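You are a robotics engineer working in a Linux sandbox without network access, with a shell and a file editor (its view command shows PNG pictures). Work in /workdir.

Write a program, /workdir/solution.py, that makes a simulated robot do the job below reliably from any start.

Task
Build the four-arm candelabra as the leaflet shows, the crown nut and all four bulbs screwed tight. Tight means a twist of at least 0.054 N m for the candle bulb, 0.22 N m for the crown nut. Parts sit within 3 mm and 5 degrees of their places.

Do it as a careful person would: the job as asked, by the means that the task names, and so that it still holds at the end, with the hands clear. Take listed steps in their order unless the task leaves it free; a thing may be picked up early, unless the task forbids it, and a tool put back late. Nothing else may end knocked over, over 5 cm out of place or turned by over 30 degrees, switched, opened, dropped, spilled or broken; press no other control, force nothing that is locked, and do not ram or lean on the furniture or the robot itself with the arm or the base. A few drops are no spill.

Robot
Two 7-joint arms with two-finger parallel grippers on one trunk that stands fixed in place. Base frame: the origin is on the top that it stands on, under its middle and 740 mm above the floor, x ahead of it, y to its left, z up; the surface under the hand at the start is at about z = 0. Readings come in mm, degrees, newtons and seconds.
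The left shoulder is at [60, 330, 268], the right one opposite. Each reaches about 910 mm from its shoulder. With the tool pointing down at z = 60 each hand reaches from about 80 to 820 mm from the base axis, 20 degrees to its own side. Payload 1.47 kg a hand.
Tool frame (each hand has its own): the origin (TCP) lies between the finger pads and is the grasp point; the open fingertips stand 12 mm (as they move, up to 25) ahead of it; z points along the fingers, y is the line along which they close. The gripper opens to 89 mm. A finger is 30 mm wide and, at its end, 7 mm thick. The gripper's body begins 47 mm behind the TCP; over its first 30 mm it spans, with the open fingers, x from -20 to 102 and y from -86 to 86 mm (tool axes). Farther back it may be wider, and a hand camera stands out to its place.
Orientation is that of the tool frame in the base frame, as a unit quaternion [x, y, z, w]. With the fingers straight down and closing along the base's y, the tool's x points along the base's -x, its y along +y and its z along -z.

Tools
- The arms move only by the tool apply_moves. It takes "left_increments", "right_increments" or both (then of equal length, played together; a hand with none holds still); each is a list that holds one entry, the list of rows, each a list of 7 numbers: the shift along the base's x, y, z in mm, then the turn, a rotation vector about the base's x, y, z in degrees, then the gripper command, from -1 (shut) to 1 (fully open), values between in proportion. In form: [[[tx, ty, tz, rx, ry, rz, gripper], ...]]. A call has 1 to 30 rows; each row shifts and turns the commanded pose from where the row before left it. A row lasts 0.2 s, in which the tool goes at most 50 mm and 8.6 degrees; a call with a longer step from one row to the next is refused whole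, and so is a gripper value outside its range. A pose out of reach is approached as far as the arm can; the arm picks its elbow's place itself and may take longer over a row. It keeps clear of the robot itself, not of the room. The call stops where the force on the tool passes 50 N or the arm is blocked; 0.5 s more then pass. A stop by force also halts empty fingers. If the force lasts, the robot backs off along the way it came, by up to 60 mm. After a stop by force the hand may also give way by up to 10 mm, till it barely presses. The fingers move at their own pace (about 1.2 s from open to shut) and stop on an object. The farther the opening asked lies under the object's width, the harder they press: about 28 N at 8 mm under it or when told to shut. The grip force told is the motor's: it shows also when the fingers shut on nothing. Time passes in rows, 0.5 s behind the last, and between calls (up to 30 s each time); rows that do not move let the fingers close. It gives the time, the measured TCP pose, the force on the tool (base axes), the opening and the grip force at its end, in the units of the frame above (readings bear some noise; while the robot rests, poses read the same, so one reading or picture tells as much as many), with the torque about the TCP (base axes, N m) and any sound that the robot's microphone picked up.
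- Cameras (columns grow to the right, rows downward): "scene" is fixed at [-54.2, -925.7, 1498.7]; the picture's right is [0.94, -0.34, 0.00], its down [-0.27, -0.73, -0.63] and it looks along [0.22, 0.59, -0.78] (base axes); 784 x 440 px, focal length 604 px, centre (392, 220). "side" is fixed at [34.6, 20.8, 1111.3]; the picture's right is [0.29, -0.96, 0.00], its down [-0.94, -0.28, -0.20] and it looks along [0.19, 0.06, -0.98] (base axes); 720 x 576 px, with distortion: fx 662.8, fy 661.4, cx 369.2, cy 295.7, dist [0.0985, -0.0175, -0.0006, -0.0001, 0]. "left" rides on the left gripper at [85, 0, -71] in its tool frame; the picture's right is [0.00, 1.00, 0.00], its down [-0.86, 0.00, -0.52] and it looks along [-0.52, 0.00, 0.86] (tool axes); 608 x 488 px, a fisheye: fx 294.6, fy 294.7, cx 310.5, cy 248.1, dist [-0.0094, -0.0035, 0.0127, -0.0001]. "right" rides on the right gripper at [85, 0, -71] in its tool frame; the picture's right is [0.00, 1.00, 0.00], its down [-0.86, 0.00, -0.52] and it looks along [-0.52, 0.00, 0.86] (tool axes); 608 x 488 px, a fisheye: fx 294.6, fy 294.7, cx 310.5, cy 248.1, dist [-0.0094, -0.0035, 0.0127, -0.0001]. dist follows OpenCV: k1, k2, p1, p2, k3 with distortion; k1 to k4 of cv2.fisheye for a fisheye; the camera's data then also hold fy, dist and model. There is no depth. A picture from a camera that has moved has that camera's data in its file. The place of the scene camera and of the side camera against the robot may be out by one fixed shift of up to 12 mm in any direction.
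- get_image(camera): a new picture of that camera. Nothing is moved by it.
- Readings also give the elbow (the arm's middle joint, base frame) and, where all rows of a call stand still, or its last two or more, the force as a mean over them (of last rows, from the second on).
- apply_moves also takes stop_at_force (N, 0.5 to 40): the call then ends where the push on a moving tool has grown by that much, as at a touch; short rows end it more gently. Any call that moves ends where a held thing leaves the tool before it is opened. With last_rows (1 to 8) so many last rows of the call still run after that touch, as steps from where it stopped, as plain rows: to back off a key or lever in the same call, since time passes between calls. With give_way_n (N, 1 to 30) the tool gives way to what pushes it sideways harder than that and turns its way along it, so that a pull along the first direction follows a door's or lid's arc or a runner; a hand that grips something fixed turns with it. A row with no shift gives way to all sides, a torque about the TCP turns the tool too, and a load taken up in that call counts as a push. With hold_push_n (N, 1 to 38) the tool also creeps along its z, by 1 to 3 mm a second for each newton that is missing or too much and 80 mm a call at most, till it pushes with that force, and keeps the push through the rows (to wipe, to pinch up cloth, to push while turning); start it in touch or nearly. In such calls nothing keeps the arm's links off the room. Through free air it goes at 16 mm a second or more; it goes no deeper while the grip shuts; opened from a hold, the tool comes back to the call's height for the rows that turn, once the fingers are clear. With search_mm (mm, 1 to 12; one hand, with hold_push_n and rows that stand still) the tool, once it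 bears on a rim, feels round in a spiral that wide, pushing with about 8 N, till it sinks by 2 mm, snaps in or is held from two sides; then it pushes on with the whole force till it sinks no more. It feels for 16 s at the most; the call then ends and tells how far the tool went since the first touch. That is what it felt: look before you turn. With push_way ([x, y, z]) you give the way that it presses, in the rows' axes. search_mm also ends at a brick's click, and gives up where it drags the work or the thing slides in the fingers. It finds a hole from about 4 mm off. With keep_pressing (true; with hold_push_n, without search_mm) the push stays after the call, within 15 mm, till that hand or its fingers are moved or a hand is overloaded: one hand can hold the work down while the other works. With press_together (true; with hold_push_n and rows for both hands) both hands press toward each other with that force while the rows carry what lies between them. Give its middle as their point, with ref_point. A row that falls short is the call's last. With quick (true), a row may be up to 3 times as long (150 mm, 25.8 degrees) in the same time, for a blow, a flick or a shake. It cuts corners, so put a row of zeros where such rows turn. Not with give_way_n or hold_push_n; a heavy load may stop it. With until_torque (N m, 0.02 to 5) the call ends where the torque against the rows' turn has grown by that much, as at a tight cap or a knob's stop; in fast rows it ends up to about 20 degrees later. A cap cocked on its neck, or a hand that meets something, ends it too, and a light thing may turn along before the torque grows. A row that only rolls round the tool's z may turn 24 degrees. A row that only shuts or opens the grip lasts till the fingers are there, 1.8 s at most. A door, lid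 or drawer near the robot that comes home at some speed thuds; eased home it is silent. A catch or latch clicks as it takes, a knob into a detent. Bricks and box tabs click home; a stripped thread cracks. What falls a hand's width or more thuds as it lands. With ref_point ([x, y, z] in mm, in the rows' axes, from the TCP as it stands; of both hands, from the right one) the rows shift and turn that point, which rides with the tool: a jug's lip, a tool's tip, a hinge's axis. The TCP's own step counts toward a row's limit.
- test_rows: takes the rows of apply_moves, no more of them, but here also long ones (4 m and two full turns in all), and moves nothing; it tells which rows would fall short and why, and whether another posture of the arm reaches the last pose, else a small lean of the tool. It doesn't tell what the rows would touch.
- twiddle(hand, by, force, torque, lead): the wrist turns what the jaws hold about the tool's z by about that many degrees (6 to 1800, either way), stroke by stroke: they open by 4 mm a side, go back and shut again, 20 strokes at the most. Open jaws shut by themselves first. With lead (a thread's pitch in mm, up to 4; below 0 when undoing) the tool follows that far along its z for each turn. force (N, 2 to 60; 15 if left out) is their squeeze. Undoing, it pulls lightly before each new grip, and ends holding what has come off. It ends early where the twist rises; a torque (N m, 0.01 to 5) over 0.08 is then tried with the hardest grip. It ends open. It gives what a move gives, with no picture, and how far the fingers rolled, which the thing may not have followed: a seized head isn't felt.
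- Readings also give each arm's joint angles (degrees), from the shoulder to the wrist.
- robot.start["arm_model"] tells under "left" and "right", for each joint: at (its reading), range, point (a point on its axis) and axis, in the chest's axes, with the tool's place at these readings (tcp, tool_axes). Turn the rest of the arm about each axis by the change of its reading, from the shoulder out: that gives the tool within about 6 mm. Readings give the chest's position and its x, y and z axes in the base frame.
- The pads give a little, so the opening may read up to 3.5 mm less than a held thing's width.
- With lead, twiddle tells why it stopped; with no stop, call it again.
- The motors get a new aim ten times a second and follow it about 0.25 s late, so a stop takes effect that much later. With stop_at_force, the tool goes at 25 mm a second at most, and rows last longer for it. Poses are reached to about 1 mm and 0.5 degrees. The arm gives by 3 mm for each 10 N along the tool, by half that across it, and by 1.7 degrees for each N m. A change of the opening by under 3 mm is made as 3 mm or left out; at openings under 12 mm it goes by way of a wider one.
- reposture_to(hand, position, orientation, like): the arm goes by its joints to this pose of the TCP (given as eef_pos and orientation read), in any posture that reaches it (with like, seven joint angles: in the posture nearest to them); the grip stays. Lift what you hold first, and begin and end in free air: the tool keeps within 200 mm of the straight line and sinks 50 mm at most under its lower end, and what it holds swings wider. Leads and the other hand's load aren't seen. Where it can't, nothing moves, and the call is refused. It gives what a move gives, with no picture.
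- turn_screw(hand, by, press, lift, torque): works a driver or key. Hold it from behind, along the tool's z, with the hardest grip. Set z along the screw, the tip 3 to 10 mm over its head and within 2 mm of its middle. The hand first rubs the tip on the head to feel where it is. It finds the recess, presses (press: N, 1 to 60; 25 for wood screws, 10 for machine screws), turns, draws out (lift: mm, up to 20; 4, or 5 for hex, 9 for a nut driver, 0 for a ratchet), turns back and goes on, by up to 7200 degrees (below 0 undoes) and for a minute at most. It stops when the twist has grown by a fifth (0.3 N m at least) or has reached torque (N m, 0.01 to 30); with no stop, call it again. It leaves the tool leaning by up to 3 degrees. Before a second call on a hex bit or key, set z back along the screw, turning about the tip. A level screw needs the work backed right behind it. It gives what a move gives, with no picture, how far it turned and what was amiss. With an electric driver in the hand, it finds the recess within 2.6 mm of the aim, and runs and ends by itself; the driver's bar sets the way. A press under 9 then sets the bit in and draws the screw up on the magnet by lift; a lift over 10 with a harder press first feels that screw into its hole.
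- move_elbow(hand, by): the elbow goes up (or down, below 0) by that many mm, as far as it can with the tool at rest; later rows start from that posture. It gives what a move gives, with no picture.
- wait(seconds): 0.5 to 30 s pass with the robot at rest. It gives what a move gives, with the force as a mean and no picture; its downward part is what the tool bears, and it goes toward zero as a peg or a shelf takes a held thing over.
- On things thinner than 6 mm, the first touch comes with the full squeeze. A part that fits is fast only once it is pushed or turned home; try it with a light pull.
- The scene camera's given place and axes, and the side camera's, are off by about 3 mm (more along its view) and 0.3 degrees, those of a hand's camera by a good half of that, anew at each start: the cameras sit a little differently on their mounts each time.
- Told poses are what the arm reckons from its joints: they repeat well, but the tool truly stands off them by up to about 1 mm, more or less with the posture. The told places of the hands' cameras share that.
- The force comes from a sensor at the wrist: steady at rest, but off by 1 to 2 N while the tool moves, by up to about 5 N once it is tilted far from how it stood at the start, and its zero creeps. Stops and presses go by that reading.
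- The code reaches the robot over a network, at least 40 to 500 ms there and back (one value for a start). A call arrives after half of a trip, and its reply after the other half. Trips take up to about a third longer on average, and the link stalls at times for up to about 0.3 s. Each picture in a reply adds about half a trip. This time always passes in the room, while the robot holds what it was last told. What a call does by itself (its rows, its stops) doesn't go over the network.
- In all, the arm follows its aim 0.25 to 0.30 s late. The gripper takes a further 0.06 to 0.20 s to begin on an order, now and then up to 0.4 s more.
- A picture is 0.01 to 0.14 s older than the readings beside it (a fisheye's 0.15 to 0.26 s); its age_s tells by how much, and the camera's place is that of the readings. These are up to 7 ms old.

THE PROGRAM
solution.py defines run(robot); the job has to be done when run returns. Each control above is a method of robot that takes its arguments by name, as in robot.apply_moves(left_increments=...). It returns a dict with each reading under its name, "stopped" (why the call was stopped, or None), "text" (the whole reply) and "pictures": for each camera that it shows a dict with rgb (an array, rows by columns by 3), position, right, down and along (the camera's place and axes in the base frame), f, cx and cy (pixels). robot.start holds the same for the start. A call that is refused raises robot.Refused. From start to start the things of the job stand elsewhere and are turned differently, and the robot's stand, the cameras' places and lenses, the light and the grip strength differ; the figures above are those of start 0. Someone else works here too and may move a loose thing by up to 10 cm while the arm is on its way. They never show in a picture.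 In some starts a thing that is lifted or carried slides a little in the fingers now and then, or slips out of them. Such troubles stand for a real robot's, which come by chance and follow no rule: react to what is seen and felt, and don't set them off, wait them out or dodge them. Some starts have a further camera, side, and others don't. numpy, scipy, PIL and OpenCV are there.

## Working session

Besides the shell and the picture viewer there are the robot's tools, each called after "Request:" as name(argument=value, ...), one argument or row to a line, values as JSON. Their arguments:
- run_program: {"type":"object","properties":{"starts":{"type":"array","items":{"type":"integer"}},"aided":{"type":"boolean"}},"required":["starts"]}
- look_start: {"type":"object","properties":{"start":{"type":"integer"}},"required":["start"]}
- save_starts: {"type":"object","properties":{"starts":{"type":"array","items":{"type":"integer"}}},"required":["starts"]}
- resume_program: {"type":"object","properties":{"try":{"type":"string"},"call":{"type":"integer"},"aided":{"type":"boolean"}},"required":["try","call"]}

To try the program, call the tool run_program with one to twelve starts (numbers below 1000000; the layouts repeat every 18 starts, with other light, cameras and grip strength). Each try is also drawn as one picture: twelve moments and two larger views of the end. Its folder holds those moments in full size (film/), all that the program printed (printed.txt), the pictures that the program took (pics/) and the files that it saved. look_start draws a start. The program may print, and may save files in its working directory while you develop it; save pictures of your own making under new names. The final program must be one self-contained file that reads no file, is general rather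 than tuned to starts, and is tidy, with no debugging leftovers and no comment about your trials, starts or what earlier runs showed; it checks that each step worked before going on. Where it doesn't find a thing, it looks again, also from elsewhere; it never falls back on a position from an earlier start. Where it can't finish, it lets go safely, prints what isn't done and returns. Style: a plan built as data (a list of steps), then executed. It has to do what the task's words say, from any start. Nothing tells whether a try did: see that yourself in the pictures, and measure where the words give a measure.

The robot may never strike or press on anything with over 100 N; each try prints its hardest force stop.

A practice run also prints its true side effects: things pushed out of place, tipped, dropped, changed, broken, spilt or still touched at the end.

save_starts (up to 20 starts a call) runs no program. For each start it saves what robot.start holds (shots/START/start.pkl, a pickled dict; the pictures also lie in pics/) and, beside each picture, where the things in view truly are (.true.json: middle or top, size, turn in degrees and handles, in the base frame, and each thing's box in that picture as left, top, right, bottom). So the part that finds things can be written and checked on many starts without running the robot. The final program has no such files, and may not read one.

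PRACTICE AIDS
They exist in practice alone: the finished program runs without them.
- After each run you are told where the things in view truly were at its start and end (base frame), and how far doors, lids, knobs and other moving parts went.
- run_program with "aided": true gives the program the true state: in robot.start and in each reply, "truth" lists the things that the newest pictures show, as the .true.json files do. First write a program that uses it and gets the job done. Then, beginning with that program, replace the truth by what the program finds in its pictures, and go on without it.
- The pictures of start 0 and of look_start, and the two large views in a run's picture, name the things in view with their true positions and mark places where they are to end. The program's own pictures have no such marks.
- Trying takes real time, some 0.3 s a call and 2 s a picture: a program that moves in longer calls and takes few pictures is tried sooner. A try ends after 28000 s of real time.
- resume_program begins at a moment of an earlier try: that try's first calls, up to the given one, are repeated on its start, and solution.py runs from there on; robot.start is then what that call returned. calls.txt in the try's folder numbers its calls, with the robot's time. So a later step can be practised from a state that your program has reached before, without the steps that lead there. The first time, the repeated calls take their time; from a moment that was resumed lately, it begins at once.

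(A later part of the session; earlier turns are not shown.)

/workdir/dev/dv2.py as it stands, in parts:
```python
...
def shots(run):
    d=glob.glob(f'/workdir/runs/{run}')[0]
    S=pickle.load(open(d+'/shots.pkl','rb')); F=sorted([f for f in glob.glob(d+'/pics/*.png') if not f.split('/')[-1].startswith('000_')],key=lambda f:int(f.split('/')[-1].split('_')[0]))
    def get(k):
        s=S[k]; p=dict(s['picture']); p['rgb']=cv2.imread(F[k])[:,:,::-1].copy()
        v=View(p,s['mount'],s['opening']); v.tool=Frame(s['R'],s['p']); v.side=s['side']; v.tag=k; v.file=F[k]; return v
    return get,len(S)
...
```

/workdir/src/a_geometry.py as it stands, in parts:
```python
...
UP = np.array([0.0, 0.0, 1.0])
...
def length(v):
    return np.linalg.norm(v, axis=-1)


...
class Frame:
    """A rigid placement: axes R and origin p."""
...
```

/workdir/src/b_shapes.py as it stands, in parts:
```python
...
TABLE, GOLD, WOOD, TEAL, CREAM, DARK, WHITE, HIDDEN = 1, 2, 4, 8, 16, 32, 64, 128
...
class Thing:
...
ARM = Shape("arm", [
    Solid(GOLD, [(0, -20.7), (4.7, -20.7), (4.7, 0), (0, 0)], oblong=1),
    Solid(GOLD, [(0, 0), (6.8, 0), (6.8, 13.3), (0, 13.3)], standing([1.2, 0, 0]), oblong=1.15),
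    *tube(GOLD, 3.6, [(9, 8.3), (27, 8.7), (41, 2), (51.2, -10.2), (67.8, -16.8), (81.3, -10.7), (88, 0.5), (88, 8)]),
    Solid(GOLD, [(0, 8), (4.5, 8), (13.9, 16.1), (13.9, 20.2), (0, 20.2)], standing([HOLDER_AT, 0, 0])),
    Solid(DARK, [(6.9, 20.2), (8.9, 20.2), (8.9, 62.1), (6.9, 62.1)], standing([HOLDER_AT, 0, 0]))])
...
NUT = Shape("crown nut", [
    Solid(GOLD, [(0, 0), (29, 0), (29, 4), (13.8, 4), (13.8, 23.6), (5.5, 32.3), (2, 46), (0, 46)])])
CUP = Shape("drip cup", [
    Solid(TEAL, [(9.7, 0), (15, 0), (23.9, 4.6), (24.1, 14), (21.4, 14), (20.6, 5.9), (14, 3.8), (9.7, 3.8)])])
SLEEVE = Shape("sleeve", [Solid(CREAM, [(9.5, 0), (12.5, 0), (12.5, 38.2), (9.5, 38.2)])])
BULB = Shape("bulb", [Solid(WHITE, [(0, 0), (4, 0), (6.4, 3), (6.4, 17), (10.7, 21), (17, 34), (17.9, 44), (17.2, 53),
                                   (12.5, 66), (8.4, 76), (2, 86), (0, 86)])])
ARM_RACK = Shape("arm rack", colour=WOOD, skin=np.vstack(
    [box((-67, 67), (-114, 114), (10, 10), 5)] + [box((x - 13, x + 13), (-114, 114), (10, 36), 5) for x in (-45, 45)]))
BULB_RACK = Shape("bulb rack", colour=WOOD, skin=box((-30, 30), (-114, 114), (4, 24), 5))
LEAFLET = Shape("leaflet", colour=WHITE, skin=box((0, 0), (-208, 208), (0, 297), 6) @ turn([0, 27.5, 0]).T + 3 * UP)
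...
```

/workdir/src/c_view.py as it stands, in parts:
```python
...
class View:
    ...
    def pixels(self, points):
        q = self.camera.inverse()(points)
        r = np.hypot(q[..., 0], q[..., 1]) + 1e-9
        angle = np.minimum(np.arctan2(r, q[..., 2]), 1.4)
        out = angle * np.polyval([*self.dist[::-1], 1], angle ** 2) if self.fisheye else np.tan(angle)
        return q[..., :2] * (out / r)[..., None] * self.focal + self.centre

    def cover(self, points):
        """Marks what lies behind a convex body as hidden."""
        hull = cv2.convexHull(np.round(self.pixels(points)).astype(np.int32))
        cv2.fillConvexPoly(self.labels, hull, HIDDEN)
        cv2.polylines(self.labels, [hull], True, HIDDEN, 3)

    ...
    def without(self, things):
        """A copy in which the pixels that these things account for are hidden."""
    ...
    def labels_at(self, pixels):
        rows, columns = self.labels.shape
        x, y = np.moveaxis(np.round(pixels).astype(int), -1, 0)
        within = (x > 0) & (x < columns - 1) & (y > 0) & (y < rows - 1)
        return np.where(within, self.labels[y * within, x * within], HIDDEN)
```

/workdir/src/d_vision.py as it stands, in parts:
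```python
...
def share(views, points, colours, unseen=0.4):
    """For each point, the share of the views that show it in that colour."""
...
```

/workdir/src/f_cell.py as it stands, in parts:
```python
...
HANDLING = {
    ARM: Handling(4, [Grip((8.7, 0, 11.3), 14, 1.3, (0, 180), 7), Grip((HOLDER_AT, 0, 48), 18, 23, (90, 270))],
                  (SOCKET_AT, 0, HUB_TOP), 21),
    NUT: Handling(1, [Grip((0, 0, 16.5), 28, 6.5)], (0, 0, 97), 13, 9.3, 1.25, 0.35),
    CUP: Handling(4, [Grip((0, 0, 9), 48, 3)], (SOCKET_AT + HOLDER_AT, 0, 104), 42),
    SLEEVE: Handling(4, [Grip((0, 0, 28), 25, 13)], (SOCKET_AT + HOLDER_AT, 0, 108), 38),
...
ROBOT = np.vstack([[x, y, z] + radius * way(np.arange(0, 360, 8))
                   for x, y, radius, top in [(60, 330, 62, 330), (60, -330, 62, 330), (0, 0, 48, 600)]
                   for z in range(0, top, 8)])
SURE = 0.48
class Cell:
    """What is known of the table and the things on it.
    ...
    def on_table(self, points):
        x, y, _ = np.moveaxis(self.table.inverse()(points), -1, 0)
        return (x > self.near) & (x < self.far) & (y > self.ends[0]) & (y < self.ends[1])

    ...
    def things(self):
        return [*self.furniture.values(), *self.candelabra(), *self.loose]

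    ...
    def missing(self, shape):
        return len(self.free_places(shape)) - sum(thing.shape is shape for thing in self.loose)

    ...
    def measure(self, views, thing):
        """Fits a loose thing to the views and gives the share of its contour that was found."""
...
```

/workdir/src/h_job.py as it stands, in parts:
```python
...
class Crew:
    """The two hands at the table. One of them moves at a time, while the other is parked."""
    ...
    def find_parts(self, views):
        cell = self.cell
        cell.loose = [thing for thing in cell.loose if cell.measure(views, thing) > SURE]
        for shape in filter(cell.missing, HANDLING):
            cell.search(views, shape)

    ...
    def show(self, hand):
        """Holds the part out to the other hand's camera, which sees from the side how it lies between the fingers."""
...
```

```bash
cd /workdir; for s in 0 2 5 13; do echo == $s; grep -v "^   \. \|# pic\|SURVEY" runs/027_start$s/log.txt | cut -c1-190 | grep -A1 -B1 "TAKE drip\|unreach\|FAILED\|SLID\|REFUSED\|TAKE sleeve" | head -40; grep -c repos runs/027_start$s/log.txt; done; ls runs/027_start0/film
```

```text
== 0
   GAUGE 36 crown nut 0.79 [ 0.1  0.  -0. ] [ 0.  0. -0.]
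TAKE drip cup left [315.6 218.2   7. ] [316.1 219.1  30.1 240.    0.  -25. ] 19.92
   MEASURE 0.25 [315.6 218.2   0. ] [0. 0. 0.]
TAKE drip cup left [209.2 514.2   7. ] [209.2 514.2  25.4 105.    0.   -0. ] 26.31
   MEASURE 0.73 [209.1 513.9   0. ] [ 0.  0. -0.]
--
   GAUGE 40 drip cup 0.8 [-0.2 -0.  -0. ] [ 0. -0. -0.]
TAKE sleeve left [471.   32.5  19.1] [471.   32.5  42.3   0.1   0.    0. ] 15.52
   MEASURE 0.88 [470.1  32.4   0. ] [0.  0.  0.1]
--
   GAUGE 43 sleeve 0.71 [0.1 0.  0. ] [-0. -0. -0.]
TAKE sleeve left [340.7 -87.2  19.1] [340.7 -87.2  42.3  -1.1   0.    0. ] 17.18
   MEASURE 0.91 [339.9 -87.9   0. ] [ 0.   0.  -1.1]
48
== 2
   GAUGE 36 crown nut 0.57 [-0.3 -0.   0. ] [-0.  0. -0.]
   SLID 0.75 [-1.  -0.   1.5] [-0.1  0.4  0. ]
TAKE drip cup left [233.9 180.6   7. ] [233.9 180.6  25.4 104.8   0.   -0. ] 18.95
   MEASURE 0.74 [234.3 181.3   0. ] [ 0.   0.  -0.2]
--
   GAUGE 39 drip cup 0.78 [-0.5 -0.   0. ] [ 0.1 -0.   0. ]
TAKE drip cup left [281.7 251.    7. ] [281.7 251.   25.4 195.2  -0.   -0. ] 23.52
   MEASURE 0.76 [281.6 251.6   0. ] [0.  0.  0.2]
--
   GAUGE 42 drip cup 0.69 [ 0.1 -0.  -0. ] [-0.1 -0.  -0. ]
TAKE sleeve left [ 359.1 -142.3   19.1] [ 359.1 -142.3   42.3   59.9    0.     0. ] 17.53
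   MEASURE 0.86 [ 360.6 -142.5    0. ] [0.  0.  0.1]
--
   GAUGE 45 sleeve 0.64 [-0.8  0.  -0. ] [ 0. -0.  0.]
TAKE sleeve left [ 341.7 -189.5   19.1] [ 341.7 -189.5   42.3   -0.5    0.     0. ] 21.84
   MEASURE 0.89 [ 343.  -190.4    0. ] [ 0.   0.  -0.5]
--
   GAUGE 51 bulb 0.65 [-0.7 -0.   0. ] [ 0.  0. -0.]
   SLID 0.83 [ 0.3 -0.1 -1.4] [ 0.  -0.3 -0. ]
TAKE bulb right [ 461.8 -186.9   51. ] [ 461.7 -186.9   65.7  -74.9   -0.     0.2] 26.5
55
== 5
   GAUGE 36 crown nut 0.81 [-0.1  0.  -0. ] [0. 0. 0.]
TAKE drip cup right [323.  153.6   7. ] [323.  153.6  25.4   0.2   0.    0. ] 15.0
   MEASURE 0.08 [323.  153.6   0. ] [0.  0.  0.2]
TAKE drip cup left [163.9 129.5   7. ] [163.9 129.5  25.4   0.    0.    0. ] 20.28
   MEASURE 0.81 [163.5 130.1   0. ] [0. 0. 0.]
--
   GAUGE 40 drip cup 0.84 [-0. -0. -0.] [ 0. -0.  0.]
TAKE sleeve right [ 323.1 -219.8   19.1] [ 323.2 -219.8   42.3 -300.2    0.     0. ] 23.63
   MEASURE 0.88 [ 322.7 -220.4    0. ] [ 0.   0.  -0.3]
--
   GAUGE 43 sleeve 0.72 [-0.1 -0.   0. ] [ 0.  0. -0.]
TAKE sleeve right [ 274.4 -274.3   19.1] [ 274.5 -274.3   42.3 -254.2    0.    -0. ] 27.06
   MEASURE 0.83 [ 274.4 -274.7    0. ] [0.  0.  0.7]
60
== 13
   GAUGE 36 crown nut 0.73 [-0.3  0.  -0. ] [ 0. -0.  0.]
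TAKE drip cup left [187.6 191.2   7. ] [188.  191.1  28.8 165.1   0.  -15. ] 21.83
   MEASURE 0.12 [187.6 191.2   0. ] [0.  0.  0.1]
TAKE drip cup left [112.6 207.1   7. ] [113.1 206.2  30.1 120.   -0.  -25. ] 28.56
   MEASURE 0.79 [113.7 207.7   0. ] [0.  0.  0.1]
   MEASURE 0.79 [113.6 207.9   0. ] [0.  0.  0.1]
TAKE sleeve right [ 264.6 -173.4   19.1] [ 264.6 -173.4   42.3   -0.     0.     0. ] 20.33
   MEASURE 0.92 [ 264.3 -173.7    0. ] [0.  0.  0.1]
--
   GAUGE 42 sleeve 0.67 [0.1 0.  0. ] [-0.  0. -0.]
TAKE sleeve right [ 178.8 -146.9   19.1] [ 178.8 -146.9   42.3 -135.     0.     0. ] 19.86
   MEASURE 0.84 [ 179.  -146.1    0. ] [0.  0.  0.5]
--
   GAUGE 51 bulb 0.78 [-0.3 -0.2  0. ] [-0.8 -0.  -0. ]
   unreachable right [110.  98. 230. -91.   0.   0.] right hand would fall short: row 5, 6, 7 (row 5: the arm would meet the other arm; short by 20.0 mm and 1.0 degrees; no clear posture rea
51
00_0s.png
01_34s.png
02_69s.png
03_119s.png
04_169s.png
05_242s.png
06_303s.png
07_414s.png
08_573s.png
09_708s.png
10_828s.png
11_921s.png
```

View /workdir/runs/027_start2/film.png

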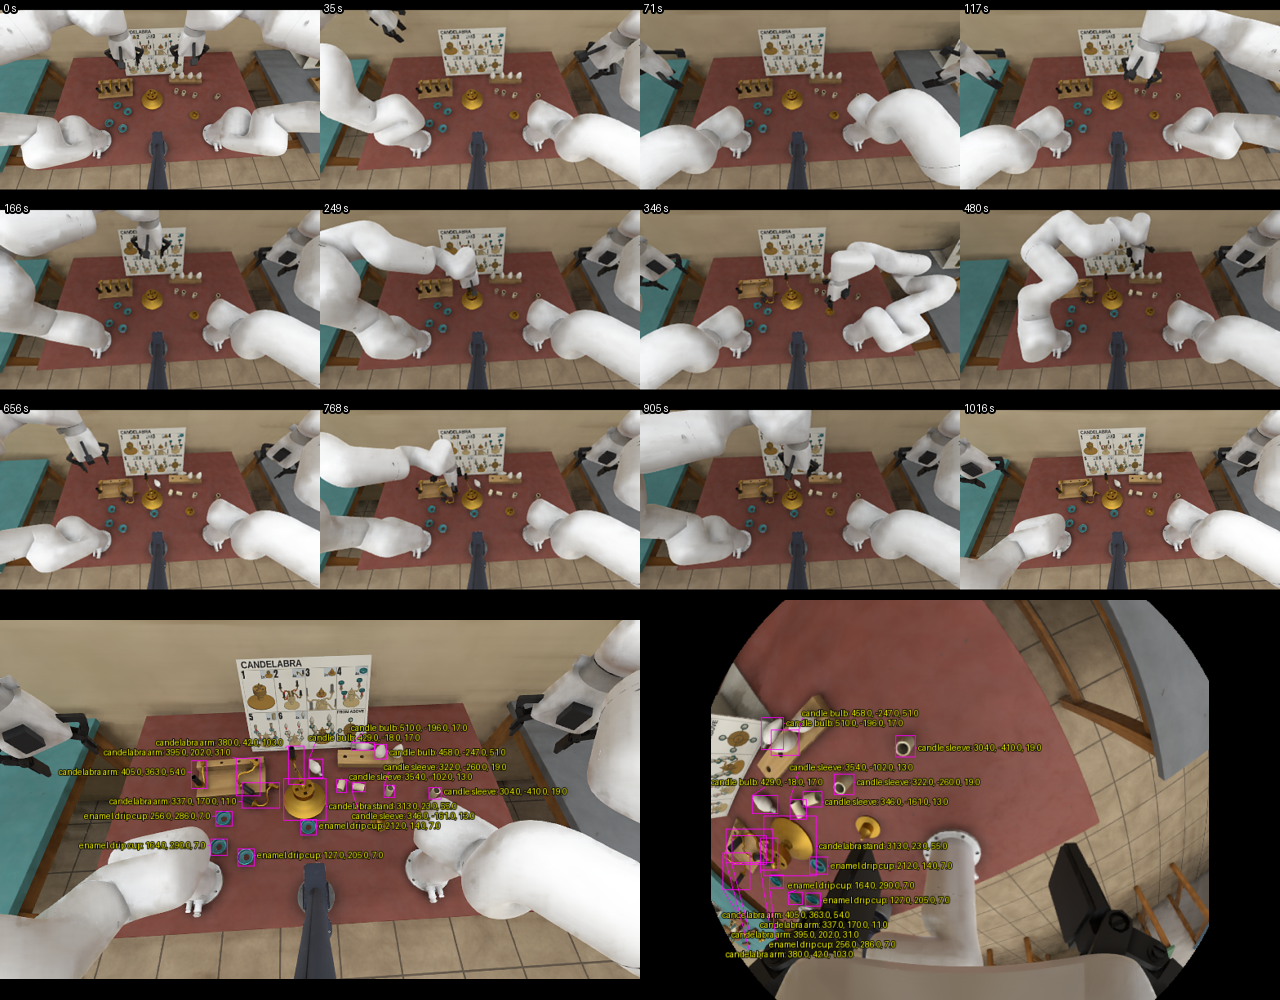

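```bash
cd /workdir; grep -A14 "TAKE sleeve right \[ 178" runs/027_start13/log.txt | cut -c1-330; echo; grep -A12 "TAKE drip cup left \[112" runs/027_start13/log.txt | cut -c1-300
```

```text
TAKE sleeve right [ 178.8 -146.9   19.1] [ 178.8 -146.9   42.3 -135.     0.     0. ] 19.86
   . 446.6 r apply [ 255.8   24.8  239.8 -128.2   -0.5   20. ] F [-0.6  0.1  0.1] Mz -0.02 w 44.8 j [ 25 -32  35 146  24  43  -8]  {'head pan, tilt': [14.2, 66.5]}
   . 447.8 r repos [ 255.6   24.1  239.3 -128.2   -0.5   20. ] F [-0.4  0.  -0.1] Mz -0.01 w 44.8 j [ 37 -29  24 147  14  41   0] {'position': [255.57124042207838, 24.563432877218993, 239.97], 'orientation': [0.8857957667981213, 0.4303815114538972, 0.15552118649001936, -0.07714126440449307], 'like': [np.float64(63.42740128759555
   . 450.4 r apply [ 187.5 -132.8  239.6 -134.7    0.3   -0.1] F [-0.1  0.2  0. ] Mz 0.01 w 44.8 j [ 38 -52  14 154  11  77   0]  {'head pan, tilt': [14.2, 66.5]}
   . 452.4 r apply [ 179.  -146.7  153.3 -135.2    0.2    0.3] F [-0.3  0.1 -0.2] Mz 0.01 w 44.8 j [ 41 -54  17 169  15  64   0]  {'head pan, tilt': [14.2, 66.5]}
   # pic 43
   MEASURE 0.84 [ 179.  -146.1    0. ] [0.  0.  0.5]
   . 454.6 r apply [ 179.1 -146.   103.1 -134.5    0.3    0. ] F [-0.2  0.4  0.1] Mz 0.0 w 44.8 j [ 42 -46  20 174  18  51  -1]  {'head pan, tilt': [14.2, 66.5]}
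   # pic 44
   MEASURE 0.89 [ 178.8 -146.5    0. ] [0.  0.  0.3]
   . 458.7 r apply [ 178.6 -146.3   42.4 -134.5    0.3    0. ] F [-0.2 -0.1  0.3] Mz 0.02 w 44.8 j [ 42 -29  23 178  21  30  -2] {'stop_at_force': 6} {'head pan, tilt': [14.2, 66.5]}
   . 460.5 r apply [ 178.7 -146.2   42.5 -134.5    0.3    0. ] F [-0.2  0.2  0.2] Mz 0.01 w 26.2 j [ 42 -29  23 178  21  30  -2]  {'head pan, tilt': [14.2, 66.5]}
   . 461.6 r apply [ 178.8 -146.3   50.5 -134.5    0.3    0. ] F [-0.2  0.  -0.2] Mz 0.01 w 26.2 j [ 43 -32  22 178  21  34  -1]  {'head pan, tilt': [14.2, 66.5]}
   . 463.8 r apply [ 178.8 -146.5  160.5 -134.5    0.3    0. ] F [-0.3 -0.1 -0.4] Mz 0.0 w 26.2 j [ 41 -54  17 168  15  65  -1]  {'head pan, tilt': [14.2, 66.5]}
   # pic 45

TAKE drip cup left [112.6 207.1   7. ] [113.1 206.2  30.1 120.   -0.  -25. ] 28.56
   . 382.9 l apply [215.4 183.9 135.3 165.2   0.1 -15.1] F [ 0.1  0.1 -0.3] Mz 0.01 w 67.8 j [ 26 -35  12 162  13  68  13]  {'head pan, tilt': [14.2, 66.5]}
   . 386.2 l apply [159.2 117.1 134.9 119.9   0.3 -24.9] F [ 0.  -0.1  0.2] Mz -0.04 w 67.8 j [ 40 -19  23 149   8  73  -4]  {'head pan, tilt': [14.2, 66.5]}
   . 387.5 l repos [159.5 117.2 135.3 120.    0.2 -24.9] F [0.  0.4 0.2] Mz -0.02 w 67.8 j [ 62 -17   2 149   2  73   2] {'position': [159.16997535830617, 116.99078543602515, 135.02275626192906], 'orientation': [0.8453960241364307, -0.4884022315584909, -0.18761959599706407, -0.10755328809897129], 'l
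   . 389.3 l apply [136.2 165.8 129.6 120.1  -0.5 -25.1] F [-0.3  0.2 -0.1] Mz -0.05 w 67.8 j [ 61 -28   2 159   2  74   2]  {'head pan, tilt': [14.2, 66.5]}
   # pic 38
   MEASURE 0.79 [113.7 207.7   0. ] [0.  0.  0.1]
   . 391.5 l apply [126.2 184.5  83.8 120.1  -0.3 -25. ] F [-0.2  0.   0. ] Mz -0.04 w 67.8 j [ 61 -26   3 167   3  65   2]  {'head pan, tilt': [14.2, 66.5]}
   # pic 39
   MEASURE 0.79 [113.6 207.9   0. ] [0.  0.  0.1]
   . 395.1 l apply [115.5 203.9  35.9 120.    0.2 -25.1] F [0.1 0.2 0. ] Mz -0.03 w 67.8 j [ 61 -20   3 173   4  52   1] {'stop_at_force': 6} {'stopped': "stopped in row 13 (left hand): the force on the tool changed by as much as was asked; the commanded pose now lies on the row's line, as far along
   . 396.5 l apply [115.6 203.7  35.9 120.    0.2 -25.1] F [0.  0.1 0. ] Mz -0.04 w 88.0 j [ 61 -20   3 173   4  52   1]  {'head pan, tilt': [14.2, 66.5]}
   . 398.1 l apply [127.1 184.8  84.4 120.    0.1 -25. ] F [0.1 0.5 0.3] Mz -0.02 w 88.0 j [ 60 -27   3 167   3  65   1]  {'head pan, tilt': [14.2, 66.5]}
```

```bash
cd /workdir; grep -A18 "TAKE sleeve right \[ 178" runs/027_start13/log.txt | tail -4 | cut -c1-400; grep "^   \. 395.1" runs/027_start13/log.txt; grep -n "395.1" runs/027_start13/calls.txt; grep -h "stopped in row" runs/02[1257]*/log.txt | grep "stop_at_force': 6" | cut -c1-140 | head -20
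```

```text
   GAUGE 45 sleeve 0.62 [0.3 0.  0. ] [-0.1  0.   0. ]
   . 467.0 r apply [ 176.2 -153.2  108.6 -134.6    0.3   13.9] F [-0.5  0.3 -0.3] Mz -0.01 w 26.2 j [ 108 -108  -62  181  -74  101   60]  {'right hand out of reach, approached as far as the arm can': 'row 3 (row 3: joint 4 at its end (1 is at the shoulder); short by 23.0 mm and 6.0 degrees)', 'head pan, til
   . 468.1 r repos [ 176.  -153.3  109.1 -134.5    0.3   13.8] F [-0.4  0.5 -0.2] Mz -0.01 w 26.2 j [ 106 -105  -61  181  -73   98   59] {'position': [176.27499999999998, -153.24499999999998, 108.69], 'orientation': [0.9157939695326758, 0.38291385407316025, 0.11297458357772099, -0.04399010333999753], 'like': [np.float64(61.52462765306029), -15, 0, 130, 0, 70, np.float64(11.28004116797564)]} {'head
   . 470.7 r apply [ 186.5 -131.3  220.7 -134.5    0.8    0.4] F [-0.2  0.3  0. ] Mz 0.01 w 26.2 j [130 -82 -45 152 -46 103  65]  {'head pan, tilt': [14.2, 66.5]}
   . 395.1 l apply [115.5 203.9  35.9 120.    0.2 -25.1] F [0.1 0.2 0. ] Mz -0.03 w 67.8 j [ 61 -20   3 173   4  52   1] {'stop_at_force': 6} {'stopped': "stopped in row 13 (left hand): the force on the tool changed by as much as was asked; the commanded pose now lies on the row's line, as far along as the tool
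268:268 395.1 s apply_moves
   . 213.5 l apply [384.  331.3  61.1 171.7   0.6   1.9] F [-0.1 -0.3  0. ] Mz 0.0 w 34.6 j7 -10.0 {'stop_at_force': 6} {'stopped': "stopped
   . 395.1 l apply [115.5 203.9  35.9 120.    0.2 -25.1] F [0.1 0.2 0. ] Mz -0.03 w 67.8 j [ 61 -20   3 173   4  52   1] {'stop_at_force': 6
```

```bash
cd /workdir/dev; cat > s0.py <<'E'
from dv2 import *
ALL={s.name:s for s in (ARM,NUT,CUP,SLEEVE,BULB,ARM_RACK,BULB_RACK,LEAFLET)}
NAMES={'arm':ARM,'cup':CUP,'sleeve':SLEEVE,'bulb':BULB,'nut':NUT}
def load(run):
    s=int(run.split('start')[1]); D=pickle.load(open(f'/workdir/runs/{run}/cell.pkl','rb')); get,n=shots(run)
    c=Cell(pickle.load(open(f'/workdir/shots/{s}/start.pkl','rb'))); c.stand=Frame(*D['stand'])
    for name,R,p in D['things']:
        t=Thing(ALL[name],Frame(R,p))
        if t.shape in HANDLING: c.loose.append(t)
        else: c.furniture[t.shape]=t
    c.fitted={(ALL[a],b):v for (a,b),v in D['fitted'].items()}
    return c,get,D
E
cat > s1.py <<'E'
from s0 import *
def traces(self,views,shape):
    spots,allowed=self.spots(7)
    spots=spots[allowed.any(1)][:,allowed.any(0)]
    voxels=spots[:,:,None]+np.arange(6,210,8)[:,None]*UP
    near=length((spots-self.stand.p)[...,:2])<150
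    allowed=self.on_table(voxels)&(near[...,None]|(voxels[...,2]<90))
    fixed=cKDTree(np.vstack([ROBOT]+[t.skin for t in self.things() if t.shape is LEAFLET]))
    hits=np.zeros(allowed.shape); seen=np.zeros(allowed.shape)
    for v in views:
        l=v.labels_at(v.pixels(voxels[allowed])); hits[allowed]+=l&shape.colour>0; seen[allowed]+=l!=HIDDEN
    there=(hits>=3)&(hits>.7*seen)
    there[there]=fixed.query(voxels[there])[0]>15
    lab,n=ndimage.label(ndimage.binary_dilation(there)); lab*=there
    w=np.bincount(lab[there],hits[there]); return [(int(w[k]),voxels[lab==k].mean(0).round()) for k in np.argsort(-w)[:6] if w[k]]
if __name__=='__main__':
  for run in sys.argv[1:]:
    c,get,D=load(run); n0,n1,n2=D['rounds']; V=[get(k) for k in range(n0,n1)]
    t0=time.time(); Crew.find_parts(type('x',(),dict(cell=c)),V); print(run,len(V),'missing',{s.name:c.missing(s) for s in HANDLING},time.time()-t0)
    W=[v.without(c.things()) for v in V]
    for w in W: w.cover(c.furniture[LEAFLET].skin)
    for t,a,b in D['close']: print('   true',t['name'],t['centre'],t['tilt'])
    for s in HANDLING:
        t0=time.time(); print('  ',s.name,c.missing(s),traces(c,W,s),round(time.time()-t0,1))
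E
python3 s1.py 027_start0 027_start2 027_start5 027_start13 | sed 's/array//g'
```

```text
027_start0 12 missing {'arm': 2, 'crown nut': 0, 'drip cup': 0, 'sleeve': 2, 'bulb': 2} 8.347367525100708
   true candelabra arm [381.0, 195.0, 11.0] 89
   true enamel drip cup [190.0, 514.0, 7.0] 0
   true candle sleeve [481.0, -11.0, 13.0] 90
   true candle sleeve [369.0, -179.0, 13.0] 90
   true candelabra arm [400.0, 413.0, 43.0] 64
   true enamel drip cup [309.0, 225.0, 7.0] 0
   true candle bulb [453.0, 25.0, 17.0] 93
   true candle bulb [459.0, -138.0, 41.0] 93
   arm 2 [(680, ([398., 389.,  30.])), (505, ([385., 216.,  14.])), (5, ([367., 213.,  38.])), (3, ([423., 311.,  38.])), (3, ([430., 353.,  78.])), (3, ([430., 325.,   6.]))] 0.3
   crown nut 0 [(680, ([398., 389.,  30.])), (505, ([385., 216.,  14.])), (5, ([367., 213.,  38.])), (3, ([423., 311.,  38.])), (3, ([430., 353.,  78.])), (3, ([430., 325.,   6.]))] 0.3
   drip cup 0 [] 0.4
   sleeve 2 [(9365, ([252., 737.,  54.])), (8418, ([ 709., -363.,   61.])), (2440, ([ 312., -549.,   35.])), (2118, ([ -50., -247.,   34.])), (1898, ([711., 448.,  58.])), (1728, ([621., -44.,  34.]))] 0.5
   bulb 2 [(9602, ([  60., -330.,   46.])), (9262, ([ 60., 331.,  46.])), (3616, ([ -18., -403.,   25.])), (2568, ([ 459., -137.,   37.])), (2379, ([646., -40.,  29.])), (2260, ([-25., 379.,  22.]))] 0.5
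027_start2 12 missing {'arm': 2, 'crown nut': 0, 'drip cup': 0, 'sleeve': 2, 'bulb': 2} 7.450613498687744
   true candle sleeve [354.0, -102.0, 13.0] 90
   true candelabra arm [337.0, 170.0, 11.0] 90
   true candelabra arm [395.0, 202.0, 31.0] 98
   true enamel drip cup [256.0, 286.0, 7.0] 0
   true candle sleeve [346.0, -161.0, 13.0] 90
   true enamel drip cup [212.0, 14.0, 7.0] 0
   true candle bulb [429.0, -18.0, 17.0] 93
   true candle bulb [510.0, -196.0, 17.0] 93
   arm 2 [(1232, ([417., 211.,  33.])), (447, ([339., 147.,  15.])), (10, ([ 463., -186.,   25.])), (8, ([458., 304.,  34.])), (7, ([ 465., -126.,   26.])), (3, ([353., 108.,  78.]))] 0.3
   crown nut 0 [(1232, ([417., 211.,  33.])), (447, ([339., 147.,  15.])), (10, ([ 463., -186.,   25.])), (8, ([458., 304.,  34.])), (7, ([ 465., -126.,   26.])), (3, ([353., 108.,  78.]))] 0.3
   drip cup 0 [] 0.3
   sleeve 2 [(6104, ([704., 334.,  59.])), (5579, ([ 712., -359.,   60.])), (2291, ([ 84., 344.,  52.])), (1363, ([ -53., -265.,   33.])), (1067, ([ 417., -643.,   39.])), (937, ([  91., -340.,   56.]))] 0.3
   bulb 2 [(9445, ([  60., -330.,   46.])), (9302, ([ 59., 331.,  46.])), (2844, ([ -22., -400.,   23.])), (1962, ([-15., 396.,  21.])), (1509, ([ 508., -191.,   31.])), (1323, ([431., -18.,  24.]))] 0.3
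027_start5 12 missing {'arm': 2, 'crown nut': 0, 'drip cup': 0, 'sleeve': 2, 'bulb': 2} 8.327088356018066
   true candelabra arm [324.0, 104.0, 15.0] 99
   true candle sleeve [393.0, -128.0, 13.0] 90
   true candle sleeve [319.0, -239.0, 13.0] 90
   true candelabra arm [403.0, 332.0, 34.0] 90
   true enamel drip cup [339.0, 134.0, 7.0] 0
   true enamel drip cup [171.0, 113.0, 7.0] 0
   true candle bulb [415.0, -55.0, 17.0] 93
   arm 2 [(912, ([405., 312.,  30.])), (425, ([344., 107.,  21.])), (13, ([ 465., -156.,   26.])), (11, ([ 402., -328.,   22.])), (6, ([395., 269.,  74.])), (4, ([465., 241.,  38.]))] 0.4
   crown nut 0 [(912, ([405., 312.,  30.])), (425, ([344., 107.,  21.])), (13, ([ 465., -156.,   26.])), (11, ([ 402., -328.,   22.])), (6, ([395., 269.,  74.])), (4, ([465., 241.,  38.]))] 0.3
   drip cup 0 [] 0.3
   sleeve 2 [(6527, ([703., 337.,  59.])), (4898, ([ 713., -351.,   62.])), (4701, ([ -44., -230.,   48.])), (2224, ([ 86., 341.,  51.])), (1297, ([  91., -339.,   47.])), (1174, ([ 426., -643.,   39.]))] 0.4
   bulb 2 [(9851, ([  60., -330.,   46.])), (9146, ([ 60., 331.,  46.])), (4437, ([ -23., -399.,   29.])), (1537, ([ 261., -335.,   24.])), (1417, ([414., -52.,  22.])), (1377, ([-18., 393.,  19.]))] 0.4
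027_start13 12 missing {'arm': 2, 'crown nut': 0, 'drip cup': 0, 'sleeve': 1, 'bulb': 2} 7.272393465042114
   true candle sleeve [179.0, -146.0, 19.0] 0
   true candelabra arm [111.0, 158.0, 11.0] 90
   true candle sleeve [461.0, -62.0, 13.0] 90
   true candelabra arm [321.0, 267.0, 56.0] 24
   true enamel drip cup [171.0, 200.0, 7.0] 0
   true candle bulb [403.0, -92.0, 17.0] 93
   arm 2 [(1001, ([338., 268.,  37.])), (207, ([ 84., 157.,  15.])), (15, ([111., 132.,  54.])), (11, ([ 402., -331.,   22.])), (10, ([374., 215.,  33.])), (9, ([ 388., -153.,   25.]))] 0.4
   crown nut 0 [(1001, ([338., 268.,  37.])), (207, ([ 84., 157.,  15.])), (15, ([111., 132.,  54.])), (11, ([ 402., -331.,   22.])), (10, ([374., 215.,  33.])), (9, ([ 388., -153.,   25.]))] 0.4
   drip cup 0 [] 0.3
   sleeve 1 [(7010, ([ 661., -361.,   60.])), (6516, ([652., 362.,  53.])), (2695, ([ 83., 343.,  49.])), (1963, ([  86., -336.,   50.])), (1287, ([170., 684.,  58.])), (1175, ([346., 689.,  29.]))] 0.4
   bulb 2 [(9503, ([ 60., 331.,  46.])), (9005, ([  60., -330.,   46.])), (2030, ([-17., 401.,  20.])), (1595, ([ 617., -138.,   36.])), (1543, ([406., -96.,  26.])), (1457, ([ -18., -413.,   18.]))] 0.4
```

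```bash
cd /workdir/dev; cat > s2.py <<'E'
from s0 import *
ims=[]
for run in ['027_start0','027_start5']:
    c,get,D=load(run); n0,n1,n2=D['rounds']; V=[get(k) for k in range(n0,n1)]
    c.loose=[t for t in c.loose if c.measure(V,t)>SURE]
    W=[v.without(c.things()) for v in V]
    for w in W: w.cover(c.furniture[LEAFLET].skin)
    spots,allowed=c.spots(3)
    for s in (SLEEVE,BULB):
        m=np.max([share(W,spots+z*UP,s.colour,0) for z in (8,16,24)],0)
        im=cv2.cvtColor((255*m).astype(np.uint8),cv2.COLOR_GRAY2BGR); im[~allowed,0]=120
        ims.append(im[::-1,::-1].copy())
show(ims,2)
E
python3 s2.py
```

```text
written
```

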